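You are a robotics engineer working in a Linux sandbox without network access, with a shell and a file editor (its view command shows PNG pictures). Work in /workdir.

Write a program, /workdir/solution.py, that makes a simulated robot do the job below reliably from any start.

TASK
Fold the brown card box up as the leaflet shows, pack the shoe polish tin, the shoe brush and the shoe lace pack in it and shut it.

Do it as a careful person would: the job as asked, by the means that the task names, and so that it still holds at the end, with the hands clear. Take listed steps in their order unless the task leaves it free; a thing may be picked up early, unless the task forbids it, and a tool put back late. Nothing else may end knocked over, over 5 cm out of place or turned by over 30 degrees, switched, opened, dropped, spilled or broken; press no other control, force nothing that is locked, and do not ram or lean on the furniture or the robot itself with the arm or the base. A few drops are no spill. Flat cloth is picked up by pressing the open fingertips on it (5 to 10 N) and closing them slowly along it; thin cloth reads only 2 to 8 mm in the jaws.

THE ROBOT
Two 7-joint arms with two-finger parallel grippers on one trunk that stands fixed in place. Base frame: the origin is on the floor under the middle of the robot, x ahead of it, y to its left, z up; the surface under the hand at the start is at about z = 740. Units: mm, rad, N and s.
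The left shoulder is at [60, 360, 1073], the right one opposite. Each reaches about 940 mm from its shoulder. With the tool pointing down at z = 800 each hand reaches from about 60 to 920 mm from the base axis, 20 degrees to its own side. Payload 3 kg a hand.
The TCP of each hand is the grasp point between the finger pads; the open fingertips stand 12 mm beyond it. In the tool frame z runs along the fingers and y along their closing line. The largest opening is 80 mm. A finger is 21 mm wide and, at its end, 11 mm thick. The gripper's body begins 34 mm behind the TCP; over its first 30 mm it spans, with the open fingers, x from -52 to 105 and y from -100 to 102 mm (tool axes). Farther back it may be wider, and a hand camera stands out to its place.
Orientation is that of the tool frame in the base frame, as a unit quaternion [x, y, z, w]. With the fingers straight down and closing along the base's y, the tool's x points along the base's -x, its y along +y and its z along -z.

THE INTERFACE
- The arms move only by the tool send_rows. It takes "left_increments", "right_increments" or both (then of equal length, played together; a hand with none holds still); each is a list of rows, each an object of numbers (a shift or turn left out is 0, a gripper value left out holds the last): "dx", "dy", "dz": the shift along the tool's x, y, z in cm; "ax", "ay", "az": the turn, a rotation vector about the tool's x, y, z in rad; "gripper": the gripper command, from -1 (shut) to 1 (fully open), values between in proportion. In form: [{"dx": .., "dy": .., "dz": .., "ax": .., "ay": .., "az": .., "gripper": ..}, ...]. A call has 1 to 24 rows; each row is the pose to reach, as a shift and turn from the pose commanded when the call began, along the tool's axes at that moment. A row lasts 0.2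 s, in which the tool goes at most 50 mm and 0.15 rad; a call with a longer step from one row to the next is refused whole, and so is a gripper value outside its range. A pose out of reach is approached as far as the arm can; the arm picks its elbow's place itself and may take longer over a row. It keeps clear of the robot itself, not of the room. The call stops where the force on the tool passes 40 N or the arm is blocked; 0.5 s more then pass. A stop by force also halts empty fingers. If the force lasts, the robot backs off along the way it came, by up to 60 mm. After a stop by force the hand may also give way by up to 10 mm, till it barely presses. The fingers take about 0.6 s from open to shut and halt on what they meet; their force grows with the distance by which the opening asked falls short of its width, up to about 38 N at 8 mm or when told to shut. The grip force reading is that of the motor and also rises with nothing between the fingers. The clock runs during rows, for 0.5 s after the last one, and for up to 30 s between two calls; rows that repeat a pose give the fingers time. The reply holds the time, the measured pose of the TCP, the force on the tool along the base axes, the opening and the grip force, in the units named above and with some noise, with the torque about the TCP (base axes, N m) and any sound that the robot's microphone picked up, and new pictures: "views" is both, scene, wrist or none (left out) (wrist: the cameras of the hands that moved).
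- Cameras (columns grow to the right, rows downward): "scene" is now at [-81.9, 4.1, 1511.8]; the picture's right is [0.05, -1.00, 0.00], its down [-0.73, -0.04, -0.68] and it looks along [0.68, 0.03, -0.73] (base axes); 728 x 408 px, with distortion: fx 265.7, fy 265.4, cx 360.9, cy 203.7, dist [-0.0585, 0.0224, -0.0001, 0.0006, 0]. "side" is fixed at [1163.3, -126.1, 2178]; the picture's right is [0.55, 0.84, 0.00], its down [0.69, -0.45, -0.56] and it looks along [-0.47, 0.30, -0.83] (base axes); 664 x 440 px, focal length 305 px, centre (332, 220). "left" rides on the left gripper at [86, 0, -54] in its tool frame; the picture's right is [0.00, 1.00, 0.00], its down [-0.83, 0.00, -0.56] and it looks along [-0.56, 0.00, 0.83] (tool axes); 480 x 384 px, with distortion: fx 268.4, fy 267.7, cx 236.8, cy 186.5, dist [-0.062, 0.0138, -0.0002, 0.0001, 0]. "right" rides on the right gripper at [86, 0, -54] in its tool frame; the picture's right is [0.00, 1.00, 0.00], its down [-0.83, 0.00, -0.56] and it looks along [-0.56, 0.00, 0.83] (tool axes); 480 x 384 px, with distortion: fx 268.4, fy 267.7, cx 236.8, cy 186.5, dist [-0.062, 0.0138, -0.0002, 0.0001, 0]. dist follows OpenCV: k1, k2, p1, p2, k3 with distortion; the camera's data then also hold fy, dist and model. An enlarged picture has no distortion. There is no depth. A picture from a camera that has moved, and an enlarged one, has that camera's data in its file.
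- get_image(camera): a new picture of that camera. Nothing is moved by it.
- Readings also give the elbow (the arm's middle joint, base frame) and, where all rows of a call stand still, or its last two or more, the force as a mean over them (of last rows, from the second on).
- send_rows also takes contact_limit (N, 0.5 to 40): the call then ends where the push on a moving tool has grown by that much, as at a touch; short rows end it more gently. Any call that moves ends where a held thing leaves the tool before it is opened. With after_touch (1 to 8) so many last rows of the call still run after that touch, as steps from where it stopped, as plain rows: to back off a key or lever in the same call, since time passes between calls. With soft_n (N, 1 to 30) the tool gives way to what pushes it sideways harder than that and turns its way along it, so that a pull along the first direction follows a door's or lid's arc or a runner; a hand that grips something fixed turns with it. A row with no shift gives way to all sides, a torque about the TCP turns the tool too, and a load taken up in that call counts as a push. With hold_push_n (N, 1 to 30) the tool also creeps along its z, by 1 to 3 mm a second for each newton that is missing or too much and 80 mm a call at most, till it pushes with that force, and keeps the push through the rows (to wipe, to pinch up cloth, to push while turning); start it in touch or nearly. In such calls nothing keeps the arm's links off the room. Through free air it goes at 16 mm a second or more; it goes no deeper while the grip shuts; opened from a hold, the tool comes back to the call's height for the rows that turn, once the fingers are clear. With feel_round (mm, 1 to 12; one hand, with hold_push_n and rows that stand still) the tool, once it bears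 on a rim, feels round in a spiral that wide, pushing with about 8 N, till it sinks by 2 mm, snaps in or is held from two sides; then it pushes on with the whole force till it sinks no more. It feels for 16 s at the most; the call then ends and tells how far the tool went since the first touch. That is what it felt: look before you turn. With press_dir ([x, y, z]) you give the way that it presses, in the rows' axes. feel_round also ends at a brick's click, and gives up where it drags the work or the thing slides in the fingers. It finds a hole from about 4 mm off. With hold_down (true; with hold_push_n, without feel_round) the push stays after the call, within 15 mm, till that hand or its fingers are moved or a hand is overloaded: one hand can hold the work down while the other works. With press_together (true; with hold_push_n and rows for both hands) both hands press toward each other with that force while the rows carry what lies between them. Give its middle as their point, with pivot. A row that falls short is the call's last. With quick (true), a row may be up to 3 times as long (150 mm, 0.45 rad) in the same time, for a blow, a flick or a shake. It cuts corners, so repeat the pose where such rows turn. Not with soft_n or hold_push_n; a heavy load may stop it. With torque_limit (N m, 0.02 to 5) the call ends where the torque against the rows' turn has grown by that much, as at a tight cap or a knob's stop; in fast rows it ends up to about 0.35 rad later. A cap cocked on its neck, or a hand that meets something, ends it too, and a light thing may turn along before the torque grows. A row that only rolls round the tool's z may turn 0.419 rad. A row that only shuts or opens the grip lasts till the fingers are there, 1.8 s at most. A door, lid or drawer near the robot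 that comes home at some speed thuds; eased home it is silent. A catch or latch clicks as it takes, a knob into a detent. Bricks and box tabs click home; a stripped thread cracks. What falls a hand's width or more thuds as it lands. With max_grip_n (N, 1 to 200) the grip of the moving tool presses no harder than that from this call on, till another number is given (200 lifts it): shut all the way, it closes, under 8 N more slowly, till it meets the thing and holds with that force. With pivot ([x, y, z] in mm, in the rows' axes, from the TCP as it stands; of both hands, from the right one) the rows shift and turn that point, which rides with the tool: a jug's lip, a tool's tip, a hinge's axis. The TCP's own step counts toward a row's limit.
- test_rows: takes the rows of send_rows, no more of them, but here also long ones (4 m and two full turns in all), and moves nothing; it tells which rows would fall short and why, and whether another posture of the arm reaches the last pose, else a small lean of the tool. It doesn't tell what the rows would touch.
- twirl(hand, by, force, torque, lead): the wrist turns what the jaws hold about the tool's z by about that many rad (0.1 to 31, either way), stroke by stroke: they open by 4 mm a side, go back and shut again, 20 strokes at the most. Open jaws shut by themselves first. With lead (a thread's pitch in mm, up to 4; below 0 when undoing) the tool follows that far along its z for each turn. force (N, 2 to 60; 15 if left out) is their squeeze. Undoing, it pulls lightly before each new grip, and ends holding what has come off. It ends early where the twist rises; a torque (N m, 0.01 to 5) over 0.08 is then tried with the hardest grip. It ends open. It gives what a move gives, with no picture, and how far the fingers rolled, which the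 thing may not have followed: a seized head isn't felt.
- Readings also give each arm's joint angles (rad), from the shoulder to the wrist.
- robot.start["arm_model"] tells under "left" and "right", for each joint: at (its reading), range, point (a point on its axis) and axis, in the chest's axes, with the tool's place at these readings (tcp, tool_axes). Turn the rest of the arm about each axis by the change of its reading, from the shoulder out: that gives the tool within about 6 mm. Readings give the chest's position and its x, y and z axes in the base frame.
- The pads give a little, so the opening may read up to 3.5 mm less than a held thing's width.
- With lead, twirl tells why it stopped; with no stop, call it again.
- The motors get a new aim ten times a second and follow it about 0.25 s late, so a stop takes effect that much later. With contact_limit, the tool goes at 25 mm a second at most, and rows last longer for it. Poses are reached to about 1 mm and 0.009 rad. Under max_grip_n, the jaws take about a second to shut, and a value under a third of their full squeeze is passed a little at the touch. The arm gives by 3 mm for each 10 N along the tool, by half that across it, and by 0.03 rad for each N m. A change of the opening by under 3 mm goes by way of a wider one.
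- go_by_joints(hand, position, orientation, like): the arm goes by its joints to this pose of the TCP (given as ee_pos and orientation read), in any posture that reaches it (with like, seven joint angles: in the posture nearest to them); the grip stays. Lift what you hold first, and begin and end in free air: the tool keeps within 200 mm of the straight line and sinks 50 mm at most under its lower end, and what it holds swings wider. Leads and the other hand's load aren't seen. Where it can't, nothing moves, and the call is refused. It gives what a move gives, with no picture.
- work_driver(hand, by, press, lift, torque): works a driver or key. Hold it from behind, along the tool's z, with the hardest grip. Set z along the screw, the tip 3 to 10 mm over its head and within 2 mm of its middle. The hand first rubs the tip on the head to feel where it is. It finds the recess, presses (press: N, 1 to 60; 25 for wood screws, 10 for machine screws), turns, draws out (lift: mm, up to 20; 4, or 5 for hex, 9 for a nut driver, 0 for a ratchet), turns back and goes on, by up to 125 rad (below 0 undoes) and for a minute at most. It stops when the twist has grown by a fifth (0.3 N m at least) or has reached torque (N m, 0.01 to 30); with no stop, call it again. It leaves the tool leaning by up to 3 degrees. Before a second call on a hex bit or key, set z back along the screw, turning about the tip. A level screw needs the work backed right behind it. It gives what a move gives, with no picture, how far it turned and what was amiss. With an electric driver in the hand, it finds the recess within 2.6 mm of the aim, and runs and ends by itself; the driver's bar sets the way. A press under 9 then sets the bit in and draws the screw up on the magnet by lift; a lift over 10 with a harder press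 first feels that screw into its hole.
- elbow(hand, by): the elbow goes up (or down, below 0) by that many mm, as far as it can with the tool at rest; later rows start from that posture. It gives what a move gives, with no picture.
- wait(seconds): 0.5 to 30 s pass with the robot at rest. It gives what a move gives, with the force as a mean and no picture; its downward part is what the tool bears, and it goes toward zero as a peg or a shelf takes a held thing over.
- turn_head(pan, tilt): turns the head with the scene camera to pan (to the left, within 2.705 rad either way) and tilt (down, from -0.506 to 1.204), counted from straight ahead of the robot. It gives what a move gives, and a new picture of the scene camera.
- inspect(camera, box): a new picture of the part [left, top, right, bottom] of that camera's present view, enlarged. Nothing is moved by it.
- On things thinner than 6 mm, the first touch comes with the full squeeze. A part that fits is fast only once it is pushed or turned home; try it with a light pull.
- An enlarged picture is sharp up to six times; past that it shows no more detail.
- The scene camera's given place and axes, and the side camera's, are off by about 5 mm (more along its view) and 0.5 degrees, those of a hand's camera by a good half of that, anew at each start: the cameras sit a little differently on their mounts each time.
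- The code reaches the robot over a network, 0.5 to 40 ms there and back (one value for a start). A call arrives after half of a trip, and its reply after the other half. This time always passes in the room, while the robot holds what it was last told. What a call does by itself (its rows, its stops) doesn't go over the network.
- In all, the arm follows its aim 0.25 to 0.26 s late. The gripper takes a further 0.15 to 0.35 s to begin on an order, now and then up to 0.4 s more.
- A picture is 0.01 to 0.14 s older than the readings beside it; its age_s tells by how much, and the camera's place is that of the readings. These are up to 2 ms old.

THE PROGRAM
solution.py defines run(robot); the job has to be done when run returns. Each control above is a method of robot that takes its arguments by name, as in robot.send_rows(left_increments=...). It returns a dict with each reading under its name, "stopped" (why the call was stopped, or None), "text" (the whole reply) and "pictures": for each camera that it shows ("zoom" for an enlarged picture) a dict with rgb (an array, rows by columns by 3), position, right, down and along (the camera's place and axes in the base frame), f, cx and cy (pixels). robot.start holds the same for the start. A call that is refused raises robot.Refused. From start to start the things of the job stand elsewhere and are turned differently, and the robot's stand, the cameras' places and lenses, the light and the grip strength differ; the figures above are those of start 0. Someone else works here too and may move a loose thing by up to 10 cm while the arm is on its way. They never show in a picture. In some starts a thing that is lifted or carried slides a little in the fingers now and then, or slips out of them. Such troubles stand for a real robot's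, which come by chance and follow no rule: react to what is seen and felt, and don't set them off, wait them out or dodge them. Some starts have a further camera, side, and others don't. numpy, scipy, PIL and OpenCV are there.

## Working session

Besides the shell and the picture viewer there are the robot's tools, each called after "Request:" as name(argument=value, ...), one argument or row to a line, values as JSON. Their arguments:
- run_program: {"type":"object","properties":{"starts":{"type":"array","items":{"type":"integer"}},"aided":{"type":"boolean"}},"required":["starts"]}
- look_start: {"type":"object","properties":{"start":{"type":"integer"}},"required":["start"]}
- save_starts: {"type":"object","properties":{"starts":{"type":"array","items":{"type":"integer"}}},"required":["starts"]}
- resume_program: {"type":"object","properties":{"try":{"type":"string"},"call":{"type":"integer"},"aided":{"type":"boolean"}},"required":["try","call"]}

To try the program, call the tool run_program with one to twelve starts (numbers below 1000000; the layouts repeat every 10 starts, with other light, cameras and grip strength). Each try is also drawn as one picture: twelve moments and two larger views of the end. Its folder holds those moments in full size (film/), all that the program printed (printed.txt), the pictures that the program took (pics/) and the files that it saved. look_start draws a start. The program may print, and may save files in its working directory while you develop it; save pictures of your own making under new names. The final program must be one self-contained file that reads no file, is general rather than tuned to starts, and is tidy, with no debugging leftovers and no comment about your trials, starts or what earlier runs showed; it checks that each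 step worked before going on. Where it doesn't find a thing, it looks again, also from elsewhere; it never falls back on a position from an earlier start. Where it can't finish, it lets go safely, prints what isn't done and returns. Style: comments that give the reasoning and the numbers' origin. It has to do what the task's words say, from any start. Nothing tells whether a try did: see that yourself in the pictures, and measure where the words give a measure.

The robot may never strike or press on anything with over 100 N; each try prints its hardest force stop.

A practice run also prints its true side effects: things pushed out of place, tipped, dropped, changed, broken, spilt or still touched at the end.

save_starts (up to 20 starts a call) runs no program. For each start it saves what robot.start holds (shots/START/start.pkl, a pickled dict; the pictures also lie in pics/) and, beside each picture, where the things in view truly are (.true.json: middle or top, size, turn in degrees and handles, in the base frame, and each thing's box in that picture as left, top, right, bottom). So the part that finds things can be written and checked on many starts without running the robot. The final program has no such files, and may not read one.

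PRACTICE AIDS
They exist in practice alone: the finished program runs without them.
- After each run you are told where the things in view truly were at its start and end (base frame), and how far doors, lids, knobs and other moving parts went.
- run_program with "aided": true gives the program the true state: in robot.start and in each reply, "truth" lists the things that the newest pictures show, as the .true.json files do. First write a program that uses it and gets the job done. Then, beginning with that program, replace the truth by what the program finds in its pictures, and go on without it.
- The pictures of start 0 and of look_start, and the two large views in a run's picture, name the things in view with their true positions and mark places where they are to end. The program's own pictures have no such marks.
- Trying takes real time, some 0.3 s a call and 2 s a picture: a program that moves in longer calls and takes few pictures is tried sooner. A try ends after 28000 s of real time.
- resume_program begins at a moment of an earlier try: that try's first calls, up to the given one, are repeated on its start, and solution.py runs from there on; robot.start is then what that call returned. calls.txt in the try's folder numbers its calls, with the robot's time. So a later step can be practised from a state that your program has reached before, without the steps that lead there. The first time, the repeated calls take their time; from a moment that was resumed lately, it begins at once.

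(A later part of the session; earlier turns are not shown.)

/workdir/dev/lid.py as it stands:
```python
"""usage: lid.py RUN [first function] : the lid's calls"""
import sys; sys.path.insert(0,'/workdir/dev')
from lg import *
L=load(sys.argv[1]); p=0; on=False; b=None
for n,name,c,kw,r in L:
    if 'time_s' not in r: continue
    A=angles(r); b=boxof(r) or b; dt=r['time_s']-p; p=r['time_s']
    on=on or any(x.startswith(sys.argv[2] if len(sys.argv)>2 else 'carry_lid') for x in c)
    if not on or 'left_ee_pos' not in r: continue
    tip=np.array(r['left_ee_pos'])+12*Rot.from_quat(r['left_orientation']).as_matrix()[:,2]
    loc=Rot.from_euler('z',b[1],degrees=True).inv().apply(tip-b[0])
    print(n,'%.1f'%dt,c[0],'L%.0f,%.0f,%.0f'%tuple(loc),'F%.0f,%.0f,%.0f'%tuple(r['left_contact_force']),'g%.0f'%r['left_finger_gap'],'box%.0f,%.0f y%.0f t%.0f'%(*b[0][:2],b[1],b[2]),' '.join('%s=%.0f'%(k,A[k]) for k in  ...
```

```bash
cd /workdir; python3 dev/lid.py 074_start32 tip_lid; grep -a "recentred\|look_at_lid\|NOTE" runs/074_start32/dev.txt | tail -30
```

```text
256 6.7 tip_lid:6 L47,-1,144 F-1,-1,2 g37 box600,6 y-2 t0 bW=83 Lid=2 tuck=98 LLidw=87 RLidw=90 
257 1.2 tip_lid:7 L44,-1,144 F-0,0,2 g37 box603,6 y-2 t0 bW=83 Lid=4 tuck=97 LLidw=87 RLidw=90 
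258 3.7 carry_lid:2 L-1,-4,111 F0,-0,1 g52 box603,5 y-1 t0 Lid=32 tuck=96 LLidw=87 RLidw=90 
259 3.8 tip_lid:9 L2,-4,112 F-1,0,2 g38 box600,5 y1 t0 bW=87 Lid=32 tuck=107 LLidw=87 RLidw=90 
260 1.8 carry_lid:2 L-16,-4,86 F-1,0,2 g38 box602,5 y2 t0 bW=88 Lid=55 tuck=112 LLidw=88 RLidw=90 
261 1.4 side_view:2 L-16,-4,86 F-0,1,1 g38 box602,5 y2 t0 bW=88 Lid=55 tuck=111 LLidw=88 RLidw=90 
262 2.7 shut_lid:10 L-16,-4,86 F-1,0,2 g38 box602,5 y2 t0 bW=88 Lid=55 tuck=111 LLidw=88 RLidw=90 
263 1.7 leave_lid:2 L-19,-4,86 F1,0,-0 g80 box605,5 y2 t0 bW=88 Lid=39 tuck=65 LLidw=87 RLidw=90 
264 2.9 leave_lid:3 L25,-3,210 F1,1,0 g80 box604,5 y2 t0 bW=88 Lid=29 tuck=64 LLidw=87 RLidw=90 
265 4.4 leave_lid:4 L-51,212,120 F-0,-0,-1 g0 box604,5 y2 t0 LLidw=87 RLidw=90 
266 1.3 side_view:2 L-51,211,120 F0,-0,0 g0 box604,5 y2 t0 LLidw=87 RLidw=90 
267 9.5 catch_lid:3 L31,-1,211 F-0,0,1 g80 box604,5 y2 t0 bW=88 Lid=29 tuck=64 LLidw=87 RLidw=90 
268 4.7 carry_lid:2 L-32,-0,107 F0,-0,1 g80 box604,5 y2 t0 bW=88 Lid=53 tuck=64 LLidw=88 RLidw=90 
269 1.2 side_view:2 L-32,-0,107 F1,0,1 g80 box604,5 y2 t0 bW=88 Lid=53 tuck=64 LLidw=88 RLidw=90 
270 6.4 carry_lid:2 L-21,-2,85 F-0,1,2 g34 box611,7 y2 t0 bW=88 Lid=59 tuck=104 LLidw=88 RLidw=90 
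271 1.7 side_view:2 L-24,-2,86 F-2,-0,1 g40 box614,7 y2 t0 bW=88 Lid=58 tuck=96 LLidw=88 RLidw=90 
272 2.3 carry_lid:2 L-29,-2,79 F-1,0,2 g37 box626,7 y2 t0 bW=88 Lid=65 tuck=91 LLidw=88 RLidw=90 
273 1.1 carry_lid:2 L-35,-1,70 F1,-1,1 g36 box627,7 y2 t0 Lid=73 tuck=78 LLidw=88 RLidw=90 
274 1.7 carry_lid:2 L-41,-1,70 F0,0,1 g56 box622,7 y2 t0 Lid=74 tuck=65 LLidw=88 RLidw=90 
275 1.6 lower_lid:7 L-45,-2,63 F-1,0,8 g55 box621,7 y2 t0 Lid=88 tuck=33 LLidw=89 RLidw=90 
276 1.9 lower_lid:9 L-45,-2,61 F-2,0,9 g55 box621,7 y2 t0 Lid=89 tuck=21 LLidw=89 RLidw=90 
277 4.5 lower_lid:12 L-45,-3,61 F-1,0,7 g55 box621,7 y2 t0 Lid=89 tuck=16 LLidw=89 RLidw=90 
278 2.6 lower_lid:13 L-44,-3,97 F1,1,0 g55 box619,8 y2 t0 Lid=60 tuck=36 LLidw=88 RLidw=90 
279 1.1 leave_lid:2 L-44,-3,97 F0,0,0 g80 box619,8 y2 t0 Lid=57 tuck=36 LLidw=88 RLidw=90 
280 2.7 leave_lid:3 L15,-2,210 F-0,1,-0 g80 box619,8 y2 t0 bW=90 Lid=55 tuck=36 LLidw=88 RLidw=90 
281 4.9 leave_lid:4 L-60,213,120 F0,0,-1 g0 box619,8 y2 t0 LLidw=88 RLidw=90 
282 1.1 side_view:2 L-60,213,120 F0,1,-0 g0 box619,8 y2 t0 LLidw=88 RLidw=90 
283 10.3 look_at_lid:6 L107,162,107 F0,0,1 g80 box619,8 y2 t0 LLidw=88 RLidw=90 
284 1.3 side_view:2 L55,162,112 F0,0,0 g80 box619,8 y2 t0 LLidw=88 RLidw=90 
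285 13.9 let_go:6 L57,230,129 F-0,0,0 g80 box619,8 y2 t0 bW=90 Lid=55 LLidw=88 RLidw=90 
286 2.5 let_go:6 L57,230,129 F1,-0,1 g80 box619,8 y2 t0 LLidw=88 RLidw=90 
   NOTE 137 ['latch:14', 'roll_in:7'] None ['heard: click']
   NOTE 165 ['latch:7', 'roll_in:7'] None ['heard: click']
[255] t614 ['recentred:3', 'check_flaps:6'] 0.2s box [598.7   5. ] y-1.6 q0.87 err [-0.3 -1. ] 0.4 fW=86(?) bW=84(83) tuck=100(98) LfE=89(?) LbE=89(89) LoW=90(?) LWt=90(90) LiW=90(90) LLidw=88(87) RfE=89(?) RbE=89(89) RoW=90(?) RWt=90(86) RiW=90(93) RLidw=89(90)
[261] t632 ['recentred:3', 'lower_:3'] 0.2s box [601.6   4.3] y1.8 q0.83 err [-0.4 -0.7] -0.2 fW=86(86) bW=90(88) Lid=52(55) tuck=118(111) LfE=89(?) LbE=89(?) LoW=90(?) LWt=90(90) LiW=90(?) LLidw=88(88) RfE=89(89) RbE=89(?) RoW=90(89) RWt=90(86) RiW=90(93) RLidw=89(90)
[266] t645 ['look_at_lid:8', 'shut_lid:12'] 2.6s box [603.9   4.2] y1.9 q0.71 err [-0.1 -0.8] -0.1 fW=86(?) bW=90(?) Lid=25(?) tuck=88(?) LfE=89(89) LbE=89(?) LoW=90(89) LWt=90(90) LiW=90(90) LLidw=88(87) RfE=89(89) RbE=89(89) RoW=90(89) RWt=90(86) RiW=90(93) RLidw=89(90)
[266] t645 ['look_at_lid:8', 'shut_lid:12'] 0.7s box [603.8   4.2] y1.9 q0.82 err [-0.2 -0.8] -0.1 fW=86(?) bW=90(?) Lid=25(?) tuck=68(?) LfE=89(89) LbE=89(?) LoW=90(89) LWt=90(90) LiW=90(90) LLidw=88(87) RfE=89(89) RbE=89(89) RoW=90(89) RWt=90(86) RiW=90(93) RLidw=89(90)
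[266] t645 ['look_at_lid:8', 'shut_lid:12'] 1.6s box [604.4   4.1] y1.9 q0.74 err [ 0.4 -0.9] -0.1 fW=86(?) bW=90(?) Lid=26(?) tuck=64(?) LfE=89(89) LbE=89(?) LoW=90(89) LWt=90(90) LiW=90(90) LLidw=88(87) RfE=89(89) RbE=89(89) RoW=90(89) RWt=90(86) RiW=90(93) RLidw=89(90)
[269] t661 ['recentred:3', 'catch_lid:5'] 0.9s box [603.3   4.2] y1.8 q0.72 err [-0.7 -0.8] -0.2 fW=86(86) bW=90(88) Lid=50(53) tuck=65(64) LfE=89(89) LbE=89(?) LoW=90(?) LWt=90(90) LiW=90(?) LLidw=88(88) RfE=89(89) RbE=89(?) RoW=90(?) RWt=90(86) RiW=90(93) RLidw=89(90)
[271] t669 ['recentred:3', 'lower_lid:2'] 0.8s box [613.3   5.8] y1.8 q0.74 err [-0.7 -1.2] -0.2 fW=86(86) bW=90(88) Lid=52(58) tuck=118(96) LfE=89(89) LbE=89(?) LoW=90(?) LWt=90(90) LiW=90(?) LLidw=88(88) RfE=89(89) RbE=89(?) RoW=90(?) RWt=90(86) RiW=90(93) RLidw=89(90)
[282] t694 ['look_at_lid:8', 'shut_lid:12'] 2.3s box [618.9   7.1] y1.9 q0.70 err [-0.1 -0.9] 0.0 fW=86(?) bW=90(?) Lid=55(?) tuck=88(?) LfE=89(89) LbE=89(?) LoW=90(89) LWt=90(89) LiW=90(90) LLidw=88(88) RfE=89(89) RbE=89(89) RoW=90(90) RWt=90(86) RiW=90(93) RLidw=89(90)
[282] t694 ['look_at_lid:8', 'shut_lid:12'] 1.8s box [614.7   8.1] y6.4 q0.33 err [-4.3  0.1] 4.6 fW=86(?) bW=90(?) Lid=50(?) tuck=68(?) LfE=89(89) LbE=89(?) LoW=90(89) LWt=90(89) LiW=90(90) LLidw=88(88) RfE=89(89) RbE=89(89) RoW=90(90) RWt=90(86) RiW=90(93) RLidw=89(90)
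[282] t694 ['look_at_lid:8', 'shut_lid:12'] 1.4s box [618.8   7.2] y1.7 q0.60 err [-0.2 -0.8] -0.2 fW=86(?) bW=90(?) Lid=21(?) tuck=64(?) LfE=89(89) LbE=89(?) LoW=90(89) LWt=90(89) LiW=90(90) LLidw=88(88) RfE=89(89) RbE=89(89) RoW=90(90) RWt=90(86) RiW=90(93) RLidw=89(90)
[284] t706 ['look_at_lid:8', 'shut_lid:12'] 4.6s box [618.5   7.9] y1.7 q0.65 err [-0.5 -0.1] -0.2 fW=86(?) bW=90(?) Lid=56(?) tuck=88(?) LfE=89(89) LbE=89(89) LoW=90(89) LWt=90(89) LiW=90(90) LLidw=88(88) RfE=89(?) RbE=89(89) RoW=90(90) RWt=90(86) RiW=90(93) RLidw=89(90)
[284] t706 ['look_at_lid:8', 'shut_lid:12'] 3.6s box [618.5   8. ] y1.7 q0.71 err [-0.5 -0. ] -0.2 fW=86(?) bW=90(?) Lid=56(?) tuck=68(?) LfE=89(89) LbE=89(89) LoW=90(89) LWt=90(89) LiW=90(90) LLidw=88(88) RfE=89(?) RbE=89(89) RoW=90(90) RWt=90(86) RiW=90(93) RLidw=89(90)
[284] t706 ['look_at_lid:8', 'shut_lid:12'] 3.0s box [618.6   7.9] y1.8 q0.58 err [-0.4 -0.1] -0.1 fW=86(?) bW=90(?) Lid=47(?) tuck=64(?) LfE=89(89) LbE=89(89) LoW=90(89) LWt=90(89) LiW=90(90) LLidw=88(88) RfE=89(?) RbE=89(89) RoW=90(90) RWt=90(86) RiW=90(93) RLidw=89(90)
```

```bash
cd /workdir; cat dev/v2/a_motion.py; cat dev/lid.py; cat dev/z_run_force.py
```

```text
"""Folds a roll-end card box from its flat blank, packs three things in it and shuts it.

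The order is the leaflet's: front and back wall up, four ears in, each side wall up and rolled in till its tab
clicks, then (after packing) wings and tuck flap in and lid shut. Three facts shape the way:
- Card springs back. A crease keeps about 0.6 of the angle that it was bent to (0.5 if only for a moment), so a
  panel that is to stand by itself is bent to 140 degrees or more and held there for some seconds.
- The light card slides under less than 1 N, so one hand holds it while the other folds.
- No finger gets under flat card on a table, so the blank is first slid till its front wall overhangs the edge.
After each step a model of the box is fitted to new pictures of the hands' cameras. That gives its place for the
next step, and the angles of its creases, which tell whether the step worked.

Units are mm, degrees, N and s. A place on the box is (u, v, h): from the middle of its base toward the lid, to the
left, and up from the table. A finger is 21 wide and 11 thick at its end, 25 thick at 34 from the end, and the
gripper's body, 208 long, begins at 46 from the end: the ways of the hands are laid out to keep these off the card.
"""
from collections import namedtuple
from functools import partial

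import cv2
import numpy as np
from scipy.spatial.transform import Rotation

SIDE = {'left': 1, 'right': -1}  # the sign of v on that hand's side
OTHER = {'left': 'right', 'right': 'left'}
TABLE = 740.0  # the table's height (the robot's data)
TIP = 12.0  # the fingertips stand this far beyond the TCP (the robot's data)
DOWN = np.diag([-1.0, 1.0, -1.0])  # the tool's axes with the fingers down and closing along y


class Failure(Exception):
    """The job cannot go on."""


class Stopped(Failure):
    """A move ended early."""


# ---------------------------------------------------------------------------------------------------------- moving

# tip: the point between the fingertips. yaw: the turn from DOWN about the vertical. lean: how far the fingers then
# point toward x and toward y. gap: the opening to ask for.
Pose = namedtuple('Pose', 'tip yaw lean gap')


def sind(angle):
    return np.sin(np.radians(angle))


def cosd(angle):
    return np.cos(np.radians(angle))


def ray(angle):
    return np.array([cosd(angle), sind(angle)])


def turn(degrees):
    """The matrix of this rotation vector."""
    return Rotation.from_rotvec(np.radians(degrees)).as_matrix()


def axes(pose):
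    return turn([pose.lean[1], -pose.lean[0], 0]) @ turn([0, 0, pose.yaw]) @ DOWN


def pose_from(hand, tip, frame, gap):
    """The pose with these tool axes. Its yaw is counted round the middle of that wrist's range, so that a blend
    of two poses never goes the way round that the wrist lacks."""
    z = frame[:, 2]
    slant = np.hypot(z[0], z[1])
    lean = np.degrees(np.arctan2(slant, -z[2])) * z[:2] / max(slant, 1e-9)
    flat = turn([lean[1], -lean[0], 0]).T @ frame @ DOWN
    yaw, middle = np.degrees(np.arctan2(flat[1, 0], flat[0, 0])), -50.0 * SIDE[hand]
    return Pose(np.asarray(tip, float), (yaw - middle + 180) % 360 - 180 + middle, lean, gap)


def shifted(pose, by):
    return pose._replace(tip=pose.tip + by)


def blend(start, end, share):
    return Pose(*(a + (b - a) * share for a, b in zip(start, end)))


def row_count(start, end, step):
    """How many rows a leg takes: step mm each, and 0.135 rad, a tenth under the most that a row may turn."""
    spin = max(Rotation.from_matrix(axes(start).T @ axes(end)).magnitude(),
               np.radians(np.hypot(end.yaw - start.yaw, np.linalg.norm(end.lean - start.lean))))
    return int(max(1, np.ceil(np.linalg.norm(end.tip - start.tip) / step), np.ceil(spin / 0.135)))


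def ways_in(given):
    """Takes each hand's pose or list of poses out of the arguments; the shorter list waits at its end."""
    ways = {hand: given.pop(hand) for hand in SIDE if hand in given}
    ways = {hand: [way] if isinstance(way, Pose) else list(way) for hand, way in ways.items()}
    legs = max(map(len, ways.values()))
    return {hand: way + way[-1:] * (legs - len(way)) for hand, way in ways.items()}


class Arms:
    """Moves the hands through poses in the base frame, and keeps the commanded poses that rows are counted from."""

    def __init__(self, robot):
        self.robot, self.reply, self.clicks = robot, robot.start, 0
        self.aim = {hand: self.measured(hand, self.gap(hand)) for hand in SIDE}
        self.mounts = {hand: np.zeros(6) for hand in SIDE}

    def measured(self, hand, gap):
        frame = Rotation.from_quat(self.reply[hand + '_orientation']).as_matrix()
        return pose_from(hand, np.array(self.reply[hand + '_ee_pos']) + TIP * frame[:, 2], frame, gap)

    def gap(self, hand):
        return float(self.reply[hand + '_finger_gap'])

    def force(self, hand):
        return np.array(self.reply.get(hand + '_mean force', self.reply[hand + '_contact_force']), float)

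    def lost_hold(self):
        return 'left the tool' in (self.reply['stopped'] or '')

    def raised(self, hand, by):
        return shifted(self.aim[hand], [0, 0, by])

    def rows(self, hand, poses):
        frame = axes(self.aim[hand])
        origin = self.aim[hand].tip - TIP * frame[:, 2]
        rows = []
        for pose in poses:
            goal = axes(pose)
            shift = frame.T @ (pose.tip - TIP * goal[:, 2] - origin) / 10
            spin = Rotation.from_matrix(frame.T @ goal).as_rotvec()
            numbers = [*shift, *spin, np.clip(pose.gap / 40 - 1, -1, 1)]
            rows.append(dict(zip(('dx', 'dy', 'dz', 'ax', 'ay', 'az', 'gripper'), map(float, numbers))))
        return rows

    def attempt(self, step=40.0, views=None, **given):
        """Goes through the poses given as left and right, leg by leg together, step mm a row. A pose that is
        repeated is a pause of one row. The other arguments go to send_rows. Tells whether it got to the end."""
        ways = ways_in(given)
        paths, at = {hand: [] for hand in ways}, self.aim
        for poses in zip(*ways.values()):
            goal = dict(zip(ways, poses))
            count = max(row_count(at[hand], goal[hand], step) for hand in ways)
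            for hand in ways:
                paths[hand] += [blend(at[hand], goal[hand], (k + 1) / count) for k in range(count)]
            at = goal
        total = max(map(len, paths.values()))
        for first in range(0, total, 24):
            part = {hand: path[first:first + 24] for hand, path in paths.items()}
            rows = {hand + '_increments': self.rows(hand, poses) for hand, poses in part.items()}
            if views and first + 24 >= total:
                given['views'] = views
            self.reply = self.robot.send_rows(**rows, **given)
            self.clicks += 'click' in (self.reply.get('heard') or '')
            if self.reply['stopped'] or 'out of reach' in self.reply['text']:
                # A stop makes the measured pose the commanded one, for the resting hand too.
                for hand in SIDE if self.reply['stopped'] else part:
                    self.aim[hand] = self.measured(hand, self.aim[hand].gap)
                return False
            self.aim.update({hand: poses[-1] for hand, poses in part.items()})
        return True

    def move(self, step=40.0, **given):
        if not self.attempt(step, **given):
            raise Stopped(self.reply['stopped'] or 'a pose is out of reach')

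    def grip(self, hand, gap, **options):
        self.aim[hand] = self.aim[hand]._replace(gap=gap)
        self.move(**{hand: self.aim[hand]}, **options)
        return self.gap(hand)

    def wait(self, seconds):
        self.reply = self.robot.wait(seconds=seconds)

    def views(self):
        """The hands' pictures in the newest reply."""
        poses = {hand: self.measured(hand, self.gap(hand)) for hand in SIDE}
        return [View(picture, hand, self.mounts[hand], poses)
                for hand, picture in self.reply['pictures'].items() if hand in SIDE]

    def visit(self, step=40.0, **given):
        """Moves, rests for two rows since a picture is older than its readings, and gives the moved hands' views."""
        self.move(step, views='wrist', **{hand: way + way[-1:] * 2 for hand, way in ways_in(given).items()})
        return self.views()
"""usage: lid.py RUN [first function] : the lid's calls"""
import sys; sys.path.insert(0,'/workdir/dev')
from lg import *
L=load(sys.argv[1]); p=0; on=False; b=None
for n,name,c,kw,r in L:
    if 'time_s' not in r: continue
    A=angles(r); b=boxof(r) or b; dt=r['time_s']-p; p=r['time_s']
    on=on or any(x.startswith(sys.argv[2] if len(sys.argv)>2 else 'carry_lid') for x in c)
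    if not on or 'left_ee_pos' not in r: continue
    tip=np.array(r['left_ee_pos'])+12*Rot.from_quat(r['left_orientation']).as_matrix()[:,2]
    loc=Rot.from_euler('z',b[1],degrees=True).inv().apply(tip-b[0])
    print(n,'%.1f'%dt,c[0],'L%.0f,%.0f,%.0f'%tuple(loc),'F%.0f,%.0f,%.0f'%tuple(r['left_contact_force']),'g%.0f'%r['left_finger_gap'],'box%.0f,%.0f y%.0f t%.0f'%(*b[0][:2],b[1],b[2]),' '.join('%s=%.0f'%(k,A[k]) for k in ('bW','Lid','tuck','LLidw','RLidw') if k in A),(r['stopped'] or '')[:50])

run0=run
Arms0=Arms
def Arms(robot):
    a=Arms0(robot); watch(a); return a
def run(robot):
    MODE=int(round(robot.start['left_ee_pos'][0]*10+robot.start['right_ee_pos'][1]*10))%3+1; print('mode',MODE)
    G=globals(); lower0=lower_lid; count=[0]
    def lower_(arms,box):
        count[0]+=1
        if count[0]>1: return lower0(arms,box)
        box=recentred(box, side_view(arms, box), {'back': 90, 'lid': 52, 'tuck': 118})
        if MODE==2:   # jaws open too early: the flap comes down outside the wall
            arms.move(10,left=[rear_pad(box, *PUSH[-1][:4], *jaws) for jaws in CATCH[::-1]+((-24,80),) for _ in range(2)])
            arms.move(6,left=[rear_pad(box,ang,47,56,1,-24,80) for ang in (150,165)]); arms.wait(3)
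        if MODE==3:   # stop at the wall's top
            carry_lid(arms, 6, carrying(box, 146,151))
        raise Stopped('forced')
    G.update(lower_lid=lower_)
    run0(Spy(robot,0))
```

```bash
cd /workdir; for r in 30 31 33 34 35 37; do echo == $r; python3 dev/lid.py 074_start$r wedge_tuck | cut -c1-110 | head -32; done
```

```text
== 30
249 1.5 wedge_tuck:3 L86,-1,203 F-1,0,0 g60 box598,24 y-1 t0 bW=84 Lid=-1 tuck=30 LLidw=86 RLidw=150 
250 3.2 wedge_tuck:4 L69,0,142 F0,1,2 g60 box593,29 y-6 t6 bW=84 Lid=0 tuck=102 LLidw=86 RLidw=152 
251 1.3 wedge_tuck:5 L53,-1,143 F-1,-0,2 g37 box597,26 y-4 t3 bW=84 Lid=0 tuck=101 LLidw=86 RLidw=151 
252 1.1 leave_wing:2 L53,-1,143 F-1,1,1 g38 box597,26 y-4 t0 bW=84 Lid=-2 tuck=102 LLidw=86 RLidw=90 
253 1.5 leave_wing:3 L52,-2,144 F-1,1,2 g37 box597,27 y-4 t0 bW=84 Lid=-2 tuck=101 LLidw=86 RLidw=90 
254 5.4 check_flaps:4 L50,-2,144 F0,1,2 g38 box599,26 y-3 t0 bW=84 Lid=-1 tuck=101 LLidw=86 RLidw=90 
255 0.7 check_flaps:4 L50,-2,144 F-0,1,2 g38 box599,26 y-3 t0 bW=84 Lid=-1 tuck=101 LLidw=86 RLidw=90 
256 5.2 check_flaps:5 L51,-2,144 F-1,-0,0 g38 box599,26 y-3 t0 bW=84 Lid=-1 tuck=100 LLidw=86 RLidw=90 
257 6.9 tip_lid:6 L50,-2,144 F-0,-1,2 g38 box599,26 y-3 t0 bW=84 Lid=-1 tuck=100 LLidw=86 RLidw=90 
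258 1.1 tip_lid:7 L50,-2,144 F-0,0,1 g38 box599,26 y-3 t0 bW=84 Lid=-1 tuck=100 LLidw=86 RLidw=90 
259 3.5 carry_lid:2 L4,-3,111 F-1,0,3 g37 box598,25 y-2 t0 bW=89 Lid=27 tuck=114 LLidw=86 RLidw=90 
260 3.7 tip_lid:9 L5,-3,111 F-0,0,2 g37 box597,25 y-2 t0 bW=89 Lid=26 tuck=116 LLidw=86 RLidw=90 
261 1.7 carry_lid:2 L-14,-3,85 F-1,2,2 g37 box598,26 y-1 t0 bW=91 Lid=50 tuck=121 LLidw=88 RLidw=90 
262 1.4 side_view:2 L-13,-3,85 F0,1,0 g37 box598,26 y-1 t0 bW=91 Lid=50 tuck=121 LLidw=88 RLidw=90 
263 1.3 carry_lid:2 L-20,-2,75 F0,-0,2 g37 box598,25 y-1 t0 bW=92 Lid=59 tuck=118 LLidw=88 RLidw=89 
264 2.6 shut_lid:10 L-20,-3,75 F-1,0,1 g37 box598,25 y-1 t0 bW=92 Lid=59 tuck=118 LLidw=88 RLidw=89 
265 1.8 leave_lid:2 L-26,-3,75 F0,0,1 g80 box604,25 y-1 t0 bW=92 Lid=44 tuck=71 LLidw=88 RLidw=89 
266 3.1 leave_lid:3 L26,-2,211 F0,0,-0 g80 box603,25 y-1 t0 bW=92 Lid=25 tuck=67 LLidw=86 RLidw=89 
267 4.4 leave_lid:4 L-50,212,120 F-0,-0,2 g0 box603,25 y-1 t0 LLidw=86 RLidw=89 
268 1.3 side_view:2 L-50,212,120 F2,0,0 g0 box603,25 y-1 t0 LLidw=86 RLidw=89 
269 8.3 catch_lid:3 L31,-0,210 F-0,0,0 g80 box603,25 y-1 t0 bW=92 Lid=25 tuck=67 LLidw=86 RLidw=89 
270 4.8 carry_lid:2 L-32,0,106 F0,0,0 g80 box603,25 y-1 t0 bW=92 Lid=48 tuck=67 LLidw=88 RLidw=89 
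271 1.1 side_view:2 L-31,0,106 F-1,0,0 g80 box602,25 y-1 t0 bW=92 Lid=48 tuck=67 LLidw=88 RLidw=89 
272 5.7 carry_lid:2 L-28,-1,85 F-1,-0,0 g37 box616,26 y-1 t0 bW=92 Lid=56 tuck=98 LLidw=88 RLidw=89 
273 1.1 side_view:2 L-28,-1,85 F-1,-0,1 g37 box616,26 y-1 t0 bW=92 Lid=56 tuck=98 LLidw=88 RLidw=89 
274 1.9 carry_lid:2 L-31,-1,79 F-1,-0,1 g37 box630,26 y-1 t0 bW=92 Lid=61 tuck=96 LLidw=88 RLidw=89 
275 1.0 carry_lid:2 L-31,-1,79 F-0,-0,1 g37 box629,26 y-1 t0 bW=92 Lid=62 tuck=94 LLidw=88 RLidw=89 stopped in
276 2.5 shut_lid:10 L-32,-1,79 F-1,-0,1 g37 box630,26 y-1 t0 bW=92 Lid=62 tuck=92 LLidw=88 RLidw=89 
277 1.9 leave_lid:2 L-32,-1,78 F-0,-1,1 g80 box630,26 y-1 t0 bW=92 Lid=46 tuck=71 LLidw=88 RLidw=89 
278 2.9 leave_lid:3 L6,-1,210 F1,-0,0 g80 box630,26 y-1 t0 bW=92 Lid=36 tuck=71 LLidw=87 RLidw=89 
279 4.3 leave_lid:4 L-70,214,119 F-0,-1,0 g0 box630,26 y-1 t0 LLidw=87 RLidw=89 
280 1.4 side_view:2 L-70,214,119 F1,0,1 g0 box630,26 y-1 t0 Lid=36 LLidw=87 RLidw=89 
== 31
248 1.6 wedge_tuck:3 L87,1,203 F-0,1,-0 g60 box594,-20 y3 t0 bW=84 Lid=-0 tuck=30 LLidw=89 RLidw=153 
249 3.2 wedge_tuck:4 L66,2,142 F1,0,3 g60 box591,-17 y-2 t4 bW=83 Lid=0 tuck=102 LLidw=89 RLidw=155 
250 1.3 wedge_tuck:5 L51,2,144 F-0,0,1 g37 box595,-19 y0 t0 bW=83 Lid=0 tuck=100 LLidw=89 RLidw=155 
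251 1.1 leave_wing:2 L51,1,144 F-0,-1,2 g37 box595,-19 y0 t0 bW=83 Lid=0 tuck=100 LLidw=89 RLidw=87 
252 1.5 leave_wing:3 L51,2,144 F-0,0,2 g37 box595,-19 y0 t0 bW=83 Lid=0 tuck=100 LLidw=89 RLidw=86 
253 5.4 check_flaps:4 L49,1,143 F-0,0,2 g37 box597,-18 y0 t0 bW=83 Lid=2 tuck=99 LLidw=89 RLidw=86 
254 0.7 check_flaps:4 L49,1,144 F0,0,2 g37 box597,-18 y0 t0 bW=83 Lid=2 tuck=99 LLidw=89 RLidw=86 
255 5.2 check_flaps:5 L49,1,144 F0,-0,1 g37 box597,-19 y0 t0 bW=83 Lid=2 tuck=99 LLidw=89 RLidw=86 
256 10.4 tip_lid:6 L49,2,144 F-1,0,2 g37 box597,-19 y0 t0 bW=83 Lid=2 tuck=98 LLidw=89 RLidw=86 
257 1.1 tip_lid:7 L47,1,143 F0,1,1 g37 box599,-18 y0 t0 bW=83 Lid=3 tuck=98 LLidw=89 RLidw=86 
258 3.0 carry_lid:2 L3,-1,112 F-0,-0,2 g37 box599,-18 y0 t0 bW=89 Lid=29 tuck=111 LLidw=89 RLidw=86 
259 3.7 tip_lid:9 L2,-1,112 F-1,-0,3 g37 box599,-18 y0 t0 bW=89 Lid=29 tuck=111 LLidw=89 RLidw=86 
260 1.9 carry_lid:2 L-16,-2,86 F0,-0,2 g37 box601,-17 y1 t0 bW=90 Lid=52 tuck=116 LLidw=89 RLidw=88 
261 1.3 side_view:2 L-16,-2,86 F-1,1,2 g37 box601,-17 y1 t0 bW=90 Lid=52 tuck=115 LLidw=89 RLidw=88 
262 4.0 lower_:5 L-17,-3,107 F-0,-1,0 g80 box588,-18 y3 t0 bW=90 Lid=38 tuck=67 LLidw=89 RLidw=86 
263 1.5 lower_:6 L-29,-2,85 F-1,0,2 g80 box588,-19 y3 t0 bW=91 Lid=69 tuck=67 LLidw=89 RLidw=88 
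264 3.5 lower_:6 L-29,-2,86 F-0,1,2 g80 box588,-19 y3 t0 bW=91 Lid=69 tuck=67 LLidw=89 RLidw=88 
265 2.5 shut_lid:10 L-29,-2,86 F-1,-1,2 g80 box588,-19 y3 t0 bW=91 Lid=69 tuck=67 LLidw=89 RLidw=88 
266 0.8 leave_lid:2 L-29,-2,86 F-0,0,2 g80 box588,-19 y3 t0 bW=91 Lid=69 tuck=67 LLidw=89 RLidw=88 
267 2.9 leave_lid:3 L42,-0,211 F0,0,-1 g80 box587,-19 y3 t0 bW=91 Lid=40 tuck=67 LLidw=89 RLidw=87 
268 4.3 leave_lid:4 L-34,213,120 F0,-0,1 g0 box587,-19 y3 t0 tuck=67 LLidw=89 RLidw=87 
269 1.4 side_view:2 L-34,213,120 F-0,-1,-1 g0 box587,-19 y3 t0 LLidw=89 RLidw=87 
270 8.3 catch_lid:3 L31,-3,210 F1,-0,0 g80 box587,-19 y3 t0 bW=91 Lid=40 tuck=67 LLidw=89 RLidw=87 
271 4.9 carry_lid:2 L-29,-1,106 F1,-0,0 g80 box587,-19 y3 t0 bW=91 Lid=48 tuck=66 LLidw=89 RLidw=88 
272 1.1 side_view:2 L-29,-1,106 F0,0,0 g80 box586,-19 y3 t0 bW=91 Lid=48 tuck=66 LLidw=89 RLidw=88 
273 5.0 carry_lid:2 L-33,-2,85 F-1,-0,1 g37 box608,-18 y3 t0 bW=91 Lid=60 tuck=81 LLidw=89 RLidw=88 
274 1.1 side_view:2 L-34,-1,85 F-1,-1,1 g37 box609,-18 y3 t0 Lid=60 tuck=81 LLidw=89 RLidw=88 
275 2.3 carry_lid:2 L-38,-3,78 F-1,-1,-0 g37 box631,-14 y4 t0 Lid=65 tuck=78 LLidw=89 RLidw=88 
276 1.1 carry_lid:2 L-41,-3,70 F-0,-1,0 g37 box629,-15 y3 t0 Lid=72 tuck=67 LLidw=89 RLidw=88 
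277 1.7 carry_lid:2 L-48,-2,70 F-1,1,0 g55 box624,-16 y4 t0 Lid=73 tuck=67 LLidw=89 RLidw=88 
278 1.6 lower_lid:7 L-52,-1,62 F-1,0,7 g55 box623,-16 y4 t0 Lid=86 tuck=36 LLidw=89 RLidw=89 
279 1.9 lower_lid:9 L-51,-1,61 F-2,1,10 g54 box623,-16 y4 t0 Lid=86 tuck=26 LLidw=89 RLidw=89 
== 33
246 1.6 wedge_tuck:3 L89,2,204 F0,1,0 g60 box594,-11 y0 t0 bW=84 Lid=-1 tuck=31 LLidw=87 RLidw=154 
247 3.2 wedge_tuck:4 L69,3,142 F-1,0,1 g60 box592,-6 y-5 t4 bW=84 Lid=-2 tuck=102 LLidw=87 RLidw=154 
248 1.3 wedge_tuck:5 L52,1,144 F0,1,2 g38 box596,-9 y-2 t0 bW=84 Lid=-0 tuck=100 LLidw=87 RLidw=155 
249 1.7 leave_wing:2 L53,2,144 F1,-0,1 g37 box595,-9 y-3 t0 bW=84 Lid=-0 tuck=100 LLidw=86 RLidw=91 
250 1.5 leave_wing:3 L53,2,144 F-0,1,2 g37 box595,-9 y-3 t0 bW=84 Lid=-0 tuck=100 LLidw=86 RLidw=91 
251 5.3 check_flaps:4 L52,2,144 F0,-0,2 g37 box596,-9 y-3 t0 bW=84 Lid=-0 tuck=100 LLidw=86 RLidw=91 
252 0.8 check_flaps:4 L52,2,144 F-0,1,2 g37 box596,-9 y-3 t0 bW=84 Lid=-0 tuck=100 LLidw=86 RLidw=91 
253 5.2 check_flaps:5 L52,2,144 F0,-1,2 g37 box596,-9 y-3 t0 bW=84 Lid=0 tuck=100 LLidw=86 RLidw=91 
254 7.5 tip_lid:6 L52,2,144 F0,-0,2 g37 box596,-9 y-3 t0 bW=84 Lid=0 tuck=99 LLidw=86 RLidw=91 
255 1.3 tip_lid:7 L47,2,144 F-1,-0,1 g37 box601,-8 y-4 t0 bW=84 Lid=3 tuck=97 LLidw=86 RLidw=91 
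256 4.0 carry_lid:2 L4,-3,110 F1,1,1 g37 box598,-7 y-2 t0 bW=92 Lid=24 tuck=117 LLidw=86 RLidw=91 
257 3.7 tip_lid:9 L4,-3,110 F-1,-0,2 g37 box598,-7 y-1 t0 bW=92 Lid=24 tuck=117 LLidw=86 RLidw=91 
258 1.8 carry_lid:2 L-14,-3,85 F0,1,1 g37 box598,-6 y0 t0 bW=92 Lid=48 tuck=121 LLidw=88 RLidw=91 
259 1.3 side_view:2 L-14,-3,85 F-0,-0,1 g37 box598,-6 y0 t0 bW=92 Lid=49 tuck=121 LLidw=88 RLidw=91 
260 1.4 carry_lid:2 L-18,-3,75 F-2,1,3 g37 box598,-7 y0 t0 bW=92 Lid=59 tuck=119 LLidw=88 RLidw=91 
261 2.5 shut_lid:10 L-18,-3,74 F-0,0,2 g38 box598,-7 y0 t0 bW=92 Lid=59 tuck=120 LLidw=88 RLidw=91 
262 1.4 leave_lid:2 L-24,-4,74 F0,-0,0 g80 box604,-6 y0 t0 bW=92 Lid=43 tuck=69 LLidw=87 RLidw=91 
263 3.1 leave_lid:3 L24,-5,211 F-1,-0,-1 g80 box604,-6 y0 t0 bW=92 Lid=24 tuck=64 LLidw=87 RLidw=91 
264 4.8 leave_lid:4 L-53,211,120 F0,-1,0 g0 box604,-6 y0 t0 LLidw=87 RLidw=91 
265 1.4 side_view:2 L-53,211,120 F0,0,1 g0 box604,-6 y0 t0 LLidw=87 RLidw=91 
266 10.0 catch_lid:3 L30,-1,207 F-0,-1,-1 g80 box604,-6 y0 t0 bW=92 Lid=24 tuck=64 LLidw=87 RLidw=91 
267 4.8 carry_lid:2 L-30,1,107 F-0,-0,1 g80 box603,-7 y0 t0 bW=92 Lid=46 tuck=64 LLidw=88 RLidw=91 
268 1.1 side_view:2 L-29,1,107 F0,0,0 g80 box602,-7 y0 t0 bW=92 Lid=46 tuck=64 LLidw=88 RLidw=91 
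269 5.6 carry_lid:2 L-29,-1,85 F-1,0,2 g37 box620,-5 y0 t0 bW=92 Lid=57 tuck=94 LLidw=88 RLidw=91 
270 1.2 side_view:2 L-29,-2,85 F-0,1,1 g37 box620,-5 y0 t0 bW=92 Lid=57 tuck=94 LLidw=88 RLidw=91 
271 1.9 carry_lid:2 L-32,-1,79 F-1,0,2 g37 box637,-5 y1 t0 bW=92 Lid=62 tuck=93 LLidw=88 RLidw=91 
272 1.2 carry_lid:2 L-37,-1,70 F-1,-1,0 g36 box637,-5 y1 t0 Lid=71 tuck=78 LLidw=88 RLidw=91 
273 1.7 carry_lid:2 L-44,-2,70 F1,-1,0 g55 box631,-5 y-1 t0 Lid=72 tuck=68 LLidw=88 RLidw=91 
274 1.6 lower_lid:7 L-47,-1,62 F2,1,7 g54 box631,-6 y0 t0 Lid=86 tuck=36 LLidw=89 RLidw=91 
275 1.9 lower_lid:9 L-47,-1,62 F2,0,9 g54 box631,-6 y0 t0 Lid=86 tuck=31 LLidw=89 RLidw=91 
276 4.5 lower_lid:12 L-47,-1,61 F2,-1,7 g54 box631,-6 y0 t0 Lid=86 tuck=28 LLidw=89 RLidw=91 
277 2.6 lower_lid:13 L-45,-3,97 F0,-0,-0 g55 box628,-4 y0 t0 Lid=58 tuck=50 LLidw=88 RLidw=91 
== 34
264 1.5 wedge_tuck:3 L87,-1,205 F0,-1,0 g60 box594,22 y2 t0 bW=84 Lid=-1 tuck=30 LLidw=86 RLidw=152 
265 3.2 wedge_tuck:4 L67,-0,142 F-0,-0,1 g60 box591,26 y-2 t4 bW=84 Lid=-1 tuck=103 LLidw=86 RLidw=151 
266 1.3 wedge_tuck:5 L50,-2,143 F-0,-1,1 g38 box596,26 y-1 t0 bW=84 Lid=-1 tuck=101 LLidw=86 RLidw=150 
267 1.6 leave_wing:2 L50,-2,143 F0,1,1 g38 box596,26 y-1 t0 bW=84 Lid=-1 tuck=101 LLidw=86 RLidw=88 
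268 1.5 leave_wing:3 L50,-1,143 F-1,1,3 g37 box596,26 y-1 t0 bW=84 Lid=-1 tuck=101 LLidw=86 RLidw=88 
269 5.4 check_flaps:4 L48,-2,143 F-1,0,1 g37 box598,26 y0 t0 bW=84 Lid=0 tuck=100 LLidw=86 RLidw=88 
270 0.7 check_flaps:4 L48,-2,143 F-1,0,2 g38 box598,26 y0 t0 bW=84 Lid=0 tuck=100 LLidw=86 RLidw=88 
271 5.2 check_flaps:5 L47,-3,143 F-1,-0,1 g38 box599,26 y0 t0 bW=84 Lid=0 tuck=100 LLidw=86 RLidw=88 
272 7.0 tip_lid:6 L47,-2,143 F-0,0,2 g37 box599,26 y0 t0 bW=84 Lid=1 tuck=100 LLidw=86 RLidw=88 
273 1.1 tip_lid:7 L45,-2,143 F-1,0,2 g38 box601,26 y-1 t0 bW=84 Lid=2 tuck=99 LLidw=86 RLidw=88 
274 2.9 carry_lid:2 L3,-3,112 F1,-0,2 g37 box600,25 y0 t0 bW=89 Lid=29 tuck=111 LLidw=86 RLidw=88 
275 3.8 tip_lid:9 L3,-3,111 F-1,-1,2 g37 box600,25 y0 t0 bW=89 Lid=29 tuck=112 LLidw=86 RLidw=88 
276 1.7 carry_lid:2 L-16,-4,85 F0,-1,1 g37 box600,25 y1 t0 bW=90 Lid=52 tuck=117 LLidw=88 RLidw=88 
277 1.3 side_view:2 L-16,-4,85 F0,1,2 g37 box600,25 y1 t0 bW=90 Lid=52 tuck=116 LLidw=88 RLidw=88 
278 2.8 shut_lid:10 L-16,-4,85 F0,-1,1 g37 box600,25 y1 t0 bW=90 Lid=52 tuck=116 LLidw=88 RLidw=88 
279 1.6 leave_lid:2 L-18,-3,85 F0,1,1 g80 box602,25 y2 t0 bW=90 Lid=34 tuck=68 LLidw=86 RLidw=88 
280 3.0 leave_lid:3 L26,-4,210 F0,0,-0 g80 box602,25 y2 t0 bW=90 Lid=24 tuck=65 LLidw=86 RLidw=88 
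281 4.8 leave_lid:4 L-50,211,120 F0,-0,0 g0 box602,25 y2 t0 LLidw=86 RLidw=88 
282 1.3 side_view:2 L-50,211,120 F-1,-0,0 g0 box602,25 y2 t0 LLidw=86 RLidw=88 
283 7.8 catch_lid:3 L31,0,210 F-1,0,0 g80 box602,25 y2 t0 bW=90 Lid=24 tuck=65 LLidw=86 RLidw=88 
284 4.8 carry_lid:2 L-31,-1,107 F-0,0,1 g80 box601,25 y2 t0 bW=90 Lid=50 tuck=65 LLidw=88 RLidw=88 
285 1.1 side_view:2 L-31,-1,107 F1,0,1 g80 box601,25 y2 t0 bW=90 Lid=49 tuck=65 LLidw=88 RLidw=88 
286 6.0 carry_lid:2 L-15,-1,85 F-0,0,3 g37 box603,26 y3 t0 bW=91 Lid=50 tuck=119 LLidw=88 RLidw=88 
287 1.8 side_view:2 L-16,-1,85 F-1,-0,1 g40 box604,26 y3 t0 bW=91 Lid=49 tuck=114 LLidw=88 RLidw=88 
288 1.7 carry_lid:2 L-18,-1,79 F0,-0,1 g36 box606,26 y3 t0 bW=92 Lid=55 tuck=121 LLidw=88 RLidw=88 
289 1.7 carry_lid:2 L-24,-2,70 F-0,0,1 g36 box606,26 y3 t0 bW=92 Lid=65 tuck=115 LLidw=88 RLidw=88 
290 1.7 carry_lid:2 L-31,-2,70 F0,0,2 g55 box602,26 y2 t0 bW=92 Lid=67 tuck=101 LLidw=88 RLidw=88 
291 1.5 lower_lid:7 L-35,-2,60 F-1,0,1 g55 box601,26 y2 t0 bW=92 Lid=90 tuck=89 LLidw=89 RLidw=89 
292 2.0 lower_lid:9 L-35,-2,58 F-1,0,3 g55 box602,26 y2 t0 bW=92 Lid=91 tuck=88 LLidw=89 RLidw=89 
293 1.9 lower_lid:9 L-35,-2,58 F-0,0,5 g55 box602,26 y2 t0 bW=92 Lid=91 tuck=88 LLidw=89 RLidw=89 
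294 4.5 lower_lid:12 L-35,-2,58 F0,0,6 g55 box602,26 y2 t0 bW=92 Lid=91 tuck=88 LLidw=89 RLidw=89 
295 2.5 lower_lid:13 L-36,-1,95 F-0,-1,1 g55 box602,26 y2 t0 bW=92 Lid=91 tuck=88 LLidw=89 RLidw=89 
== 35
252 2.3 wedge_tuck:3 L86,-2,205 F-0,-1,-0 g61 box597,-10 y0 t0 bW=84 Lid=-1 tuck=30 LLidw=88 RLidw=151 
253 3.1 wedge_tuck:4 L67,-0,144 F0,0,2 g61 box593,-6 y-5 t5 bW=84 Lid=-1 tuck=99 LLidw=88 RLidw=152 
254 1.3 wedge_tuck:5 L51,-1,144 F0,0,1 g38 box597,-8 y-3 t1 bW=84 Lid=0 tuck=100 LLidw=88 RLidw=151 
255 1.6 leave_wing:2 L52,-2,144 F-0,-0,2 g38 box596,-7 y-3 t0 bW=84 Lid=-0 tuck=100 LLidw=88 RLidw=90 
256 2.3 leave_wing:3 L51,-2,144 F0,1,2 g38 box597,-7 y-3 t0 bW=84 Lid=-0 tuck=100 LLidw=88 RLidw=90 
257 6.1 check_flaps:4 L51,-3,144 F-1,0,2 g38 box597,-7 y-3 t0 bW=84 Lid=0 tuck=100 LLidw=88 RLidw=90 
258 0.7 check_flaps:4 L51,-3,144 F-1,0,2 g38 box597,-7 y-3 t0 bW=84 Lid=0 tuck=100 LLidw=88 RLidw=90 
259 5.1 check_flaps:5 L51,-3,144 F-0,0,2 g38 box597,-7 y-3 t0 bW=84 Lid=1 tuck=99 LLidw=88 RLidw=90 
260 6.7 tip_lid:6 L51,-2,144 F-1,-2,1 g38 box597,-8 y-3 t0 bW=83 Lid=1 tuck=99 LLidw=88 RLidw=90 
261 1.1 tip_lid:7 L49,-3,144 F-1,0,2 g38 box599,-7 y-3 t0 bW=83 Lid=2 tuck=99 LLidw=88 RLidw=90 
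262 3.5 carry_lid:2 L1,-4,112 F0,0,1 g37 box598,-8 y-2 t0 bW=89 Lid=30 tuck=109 LLidw=88 RLidw=90 
263 3.7 tip_lid:9 L2,-4,112 F0,1,1 g37 box598,-8 y-2 t0 bW=89 Lid=30 tuck=110 LLidw=88 RLidw=90 
264 1.7 carry_lid:2 L-16,-4,85 F-1,0,2 g37 box599,-9 y-1 t0 bW=90 Lid=52 tuck=115 LLidw=88 RLidw=90 
265 1.3 side_view:2 L-17,-4,85 F0,0,1 g37 box600,-8 y-1 t0 bW=90 Lid=52 tuck=115 LLidw=88 RLidw=90 
266 4.8 lower_:5 L-15,-4,106 F-0,1,1 g80 box582,-8 y-3 t0 bW=91 Lid=36 tuck=66 LLidw=88 RLidw=90 
267 1.5 lower_:6 L-26,-5,85 F-1,1,3 g80 box582,-8 y-3 t0 bW=91 Lid=68 tuck=66 LLidw=88 RLidw=90 
268 3.5 lower_:6 L-26,-5,85 F-1,0,2 g80 box582,-8 y-3 t0 bW=91 Lid=68 tuck=66 LLidw=88 RLidw=90 
269 2.5 shut_lid:10 L-26,-5,85 F-0,0,2 g80 box582,-8 y-3 t0 bW=91 Lid=68 tuck=66 LLidw=88 RLidw=90 
270 0.7 leave_lid:2 L-26,-5,85 F-1,-0,2 g80 box582,-8 y-3 t0 bW=91 Lid=68 tuck=66 LLidw=88 RLidw=90 
271 3.1 leave_lid:3 L46,-2,210 F1,0,0 g80 box581,-8 y-2 t0 bW=91 Lid=40 tuck=66 LLidw=88 RLidw=90 
272 4.9 leave_lid:4 L-38,211,119 F0,0,0 g0 box581,-8 y-2 t0 tuck=66 LLidw=88 RLidw=90 
273 1.3 side_view:2 L-39,211,119 F0,-0,-0 g0 box581,-8 y-2 t0 LLidw=88 RLidw=90 
274 10.1 catch_lid:3 L31,1,210 F0,0,-1 g80 box581,-8 y-2 t0 bW=91 Lid=40 tuck=66 LLidw=88 RLidw=90 
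275 4.7 carry_lid:2 L-33,0,106 F1,-1,1 g80 box581,-8 y-2 t0 bW=91 Lid=50 tuck=66 LLidw=88 RLidw=90 
276 1.1 side_view:2 L-32,-1,107 F0,-0,0 g80 box580,-7 y-2 t0 bW=91 Lid=49 tuck=66 LLidw=88 RLidw=90 
277 6.2 carry_lid:2 L-35,-2,84 F-1,-1,1 g38 box601,-7 y-2 t0 Lid=60 tuck=80 LLidw=88 RLidw=90 
278 1.1 side_view:2 L-35,-2,84 F-1,-0,0 g38 box601,-7 y-2 t0 Lid=60 tuck=80 LLidw=88 RLidw=90 
279 2.2 carry_lid:2 L-38,-3,78 F-0,0,0 g38 box623,-8 y-2 t0 Lid=64 tuck=79 LLidw=88 RLidw=90 
280 1.1 carry_lid:2 L-43,-1,71 F1,0,1 g37 box622,-8 y-2 t0 Lid=71 tuck=66 LLidw=88 RLidw=90 
281 1.7 carry_lid:2 L-47,-0,71 F-0,1,0 g55 box615,-9 y-2 t0 Lid=72 tuck=66 LLidw=88 RLidw=90 
282 1.5 lower_lid:7 L-50,-0,62 F-1,0,8 g55 box614,-10 y-2 t0 Lid=86 tuck=35 LLidw=89 RLidw=90 
283 2.0 lower_lid:9 L-50,-0,62 F-2,1,10 g54 box614,-10 y-2 t0 Lid=86 tuck=28 LLidw=89 RLidw=90 
== 37
244 1.6 wedge_tuck:3 L86,0,203 F1,-0,0 g61 box589,8 y1 t0 bW=85 Lid=-2 tuck=31 LLidw=85 RLidw=152 
245 3.1 wedge_tuck:4 L66,2,142 F0,1,1 g61 box586,11 y-3 t4 bW=85 Lid=-1 tuck=102 LLidw=85 RLidw=153 
246 1.3 wedge_tuck:5 L48,1,143 F-1,-1,2 g37 box592,10 y-2 t0 bW=85 Lid=-1 tuck=100 LLidw=85 RLidw=153 
247 1.1 leave_wing:2 L49,1,143 F-1,0,2 g37 box591,11 y-3 t0 bW=85 Lid=-1 tuck=101 LLidw=85 RLidw=91 
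248 1.6 leave_wing:3 L49,1,143 F0,1,1 g37 box591,11 y-3 t0 bW=85 Lid=-1 tuck=101 LLidw=85 RLidw=91 
249 5.3 check_flaps:4 L47,1,143 F-0,-1,2 g37 box593,11 y-3 t0 bW=85 Lid=-0 tuck=100 LLidw=85 RLidw=91 
250 0.7 check_flaps:4 L47,1,143 F-1,0,2 g37 box593,11 y-3 t0 bW=85 Lid=-0 tuck=100 LLidw=85 RLidw=91 
251 5.2 check_flaps:5 L47,1,143 F-0,-1,1 g37 box593,11 y-3 t0 bW=85 Lid=0 tuck=100 LLidw=85 RLidw=91 
252 11.1 tip_lid:6 L46,1,143 F0,-0,2 g37 box594,11 y-3 t0 bW=85 Lid=1 tuck=99 LLidw=85 RLidw=91 
253 1.1 tip_lid:7 L44,0,143 F-0,-0,2 g37 box596,11 y-2 t0 bW=85 Lid=2 tuck=99 LLidw=85 RLidw=91 
254 2.9 carry_lid:2 L1,-1,112 F-0,0,2 g37 box596,9 y-2 t0 Lid=34 tuck=106 LLidw=85 RLidw=91 
255 3.7 tip_lid:9 L1,-1,112 F-2,1,2 g37 box596,9 y-2 t0 bW=87 Lid=34 tuck=107 LLidw=85 RLidw=91 
256 1.9 carry_lid:2 L-20,-2,85 F-1,0,1 g37 box600,10 y0 t0 bW=88 Lid=59 tuck=104 LLidw=88 RLidw=91 
257 1.3 side_view:2 L-21,-2,84 F1,0,1 g37 box601,10 y1 t0 bW=88 Lid=59 tuck=102 LLidw=88 RLidw=91 
258 2.0 carry_lid:2 L-27,-3,78 F0,1,6 g38 box611,11 y2 t0 bW=88 Lid=66 tuck=94 LLidw=88 RLidw=91 
259 2.5 shut_lid:10 L-27,-3,77 F0,1,5 g38 box611,11 y2 t0 bW=88 Lid=66 tuck=94 LLidw=88 RLidw=91 
260 2.5 leave_lid:2 L-29,-2,78 F0,0,1 g80 box612,11 y2 t0 bW=88 Lid=50 tuck=63 LLidw=88 RLidw=91 
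261 2.9 leave_lid:3 L12,-3,212 F-0,0,-0 g80 box611,11 y2 t0 bW=88 Lid=37 tuck=63 LLidw=86 RLidw=91 
262 4.4 leave_lid:4 L-62,212,119 F-1,-0,-1 g0 box611,11 y2 t0 LLidw=86 RLidw=91 
263 1.3 side_view:2 L-62,212,118 F-0,0,0 g0 box611,11 y2 t0 LLidw=86 RLidw=91 
264 10.0 look_at_lid:6 L106,159,107 F1,-0,1 g80 box611,11 y2 t0 LLidw=86 RLidw=91 
265 1.3 side_view:2 L54,162,112 F0,-0,-1 g80 box611,11 y2 t0 LLidw=86 RLidw=91 
266 18.0 catch_lid:3 L-22,186,193 F0,-1,-0 g50 box611,11 y2 t0 bW=88 Lid=37 tuck=63 LLidw=86 RLidw=91 
267 3.0 catch_lid:3 L31,2,210 F0,1,1 g80 box611,11 y2 t0 bW=88 Lid=37 tuck=63 LLidw=86 RLidw=91 
268 4.7 carry_lid:2 L-31,0,107 F0,0,1 g80 box611,11 y2 t0 bW=88 Lid=54 tuck=62 LLidw=88 RLidw=91 
269 1.2 side_view:2 L-31,0,106 F0,0,1 g80 box611,11 y2 t0 bW=88 Lid=54 tuck=62 LLidw=88 RLidw=91 
270 6.4 carry_lid:2 L-33,-0,85 F0,-0,1 g37 box630,12 y2 t0 Lid=63 tuck=78 LLidw=88 RLidw=90 
271 1.1 side_view:2 L-33,-0,85 F0,-1,1 g37 box630,12 y2 t0 Lid=63 tuck=77 LLidw=88 RLidw=90 
272 1.9 carry_lid:2 L-36,-1,80 F-1,-0,0 g37 box650,14 y2 t0 Lid=66 tuck=77 LLidw=88 RLidw=90 
273 1.1 carry_lid:2 L-40,-1,70 F-1,0,1 g37 box649,13 y2 t0 Lid=75 tuck=64 LLidw=88 RLidw=90 
274 1.7 carry_lid:2 L-48,-2,69 F0,0,0 g56 box645,13 y1 t0 Lid=77 tuck=63 LLidw=88 RLidw=90 
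275 1.6 lower_lid:7 L-51,-2,63 F-0,-1,7 g56 box644,12 y1 t0 Lid=89 tuck=24 LLidw=89 RLidw=90 
```

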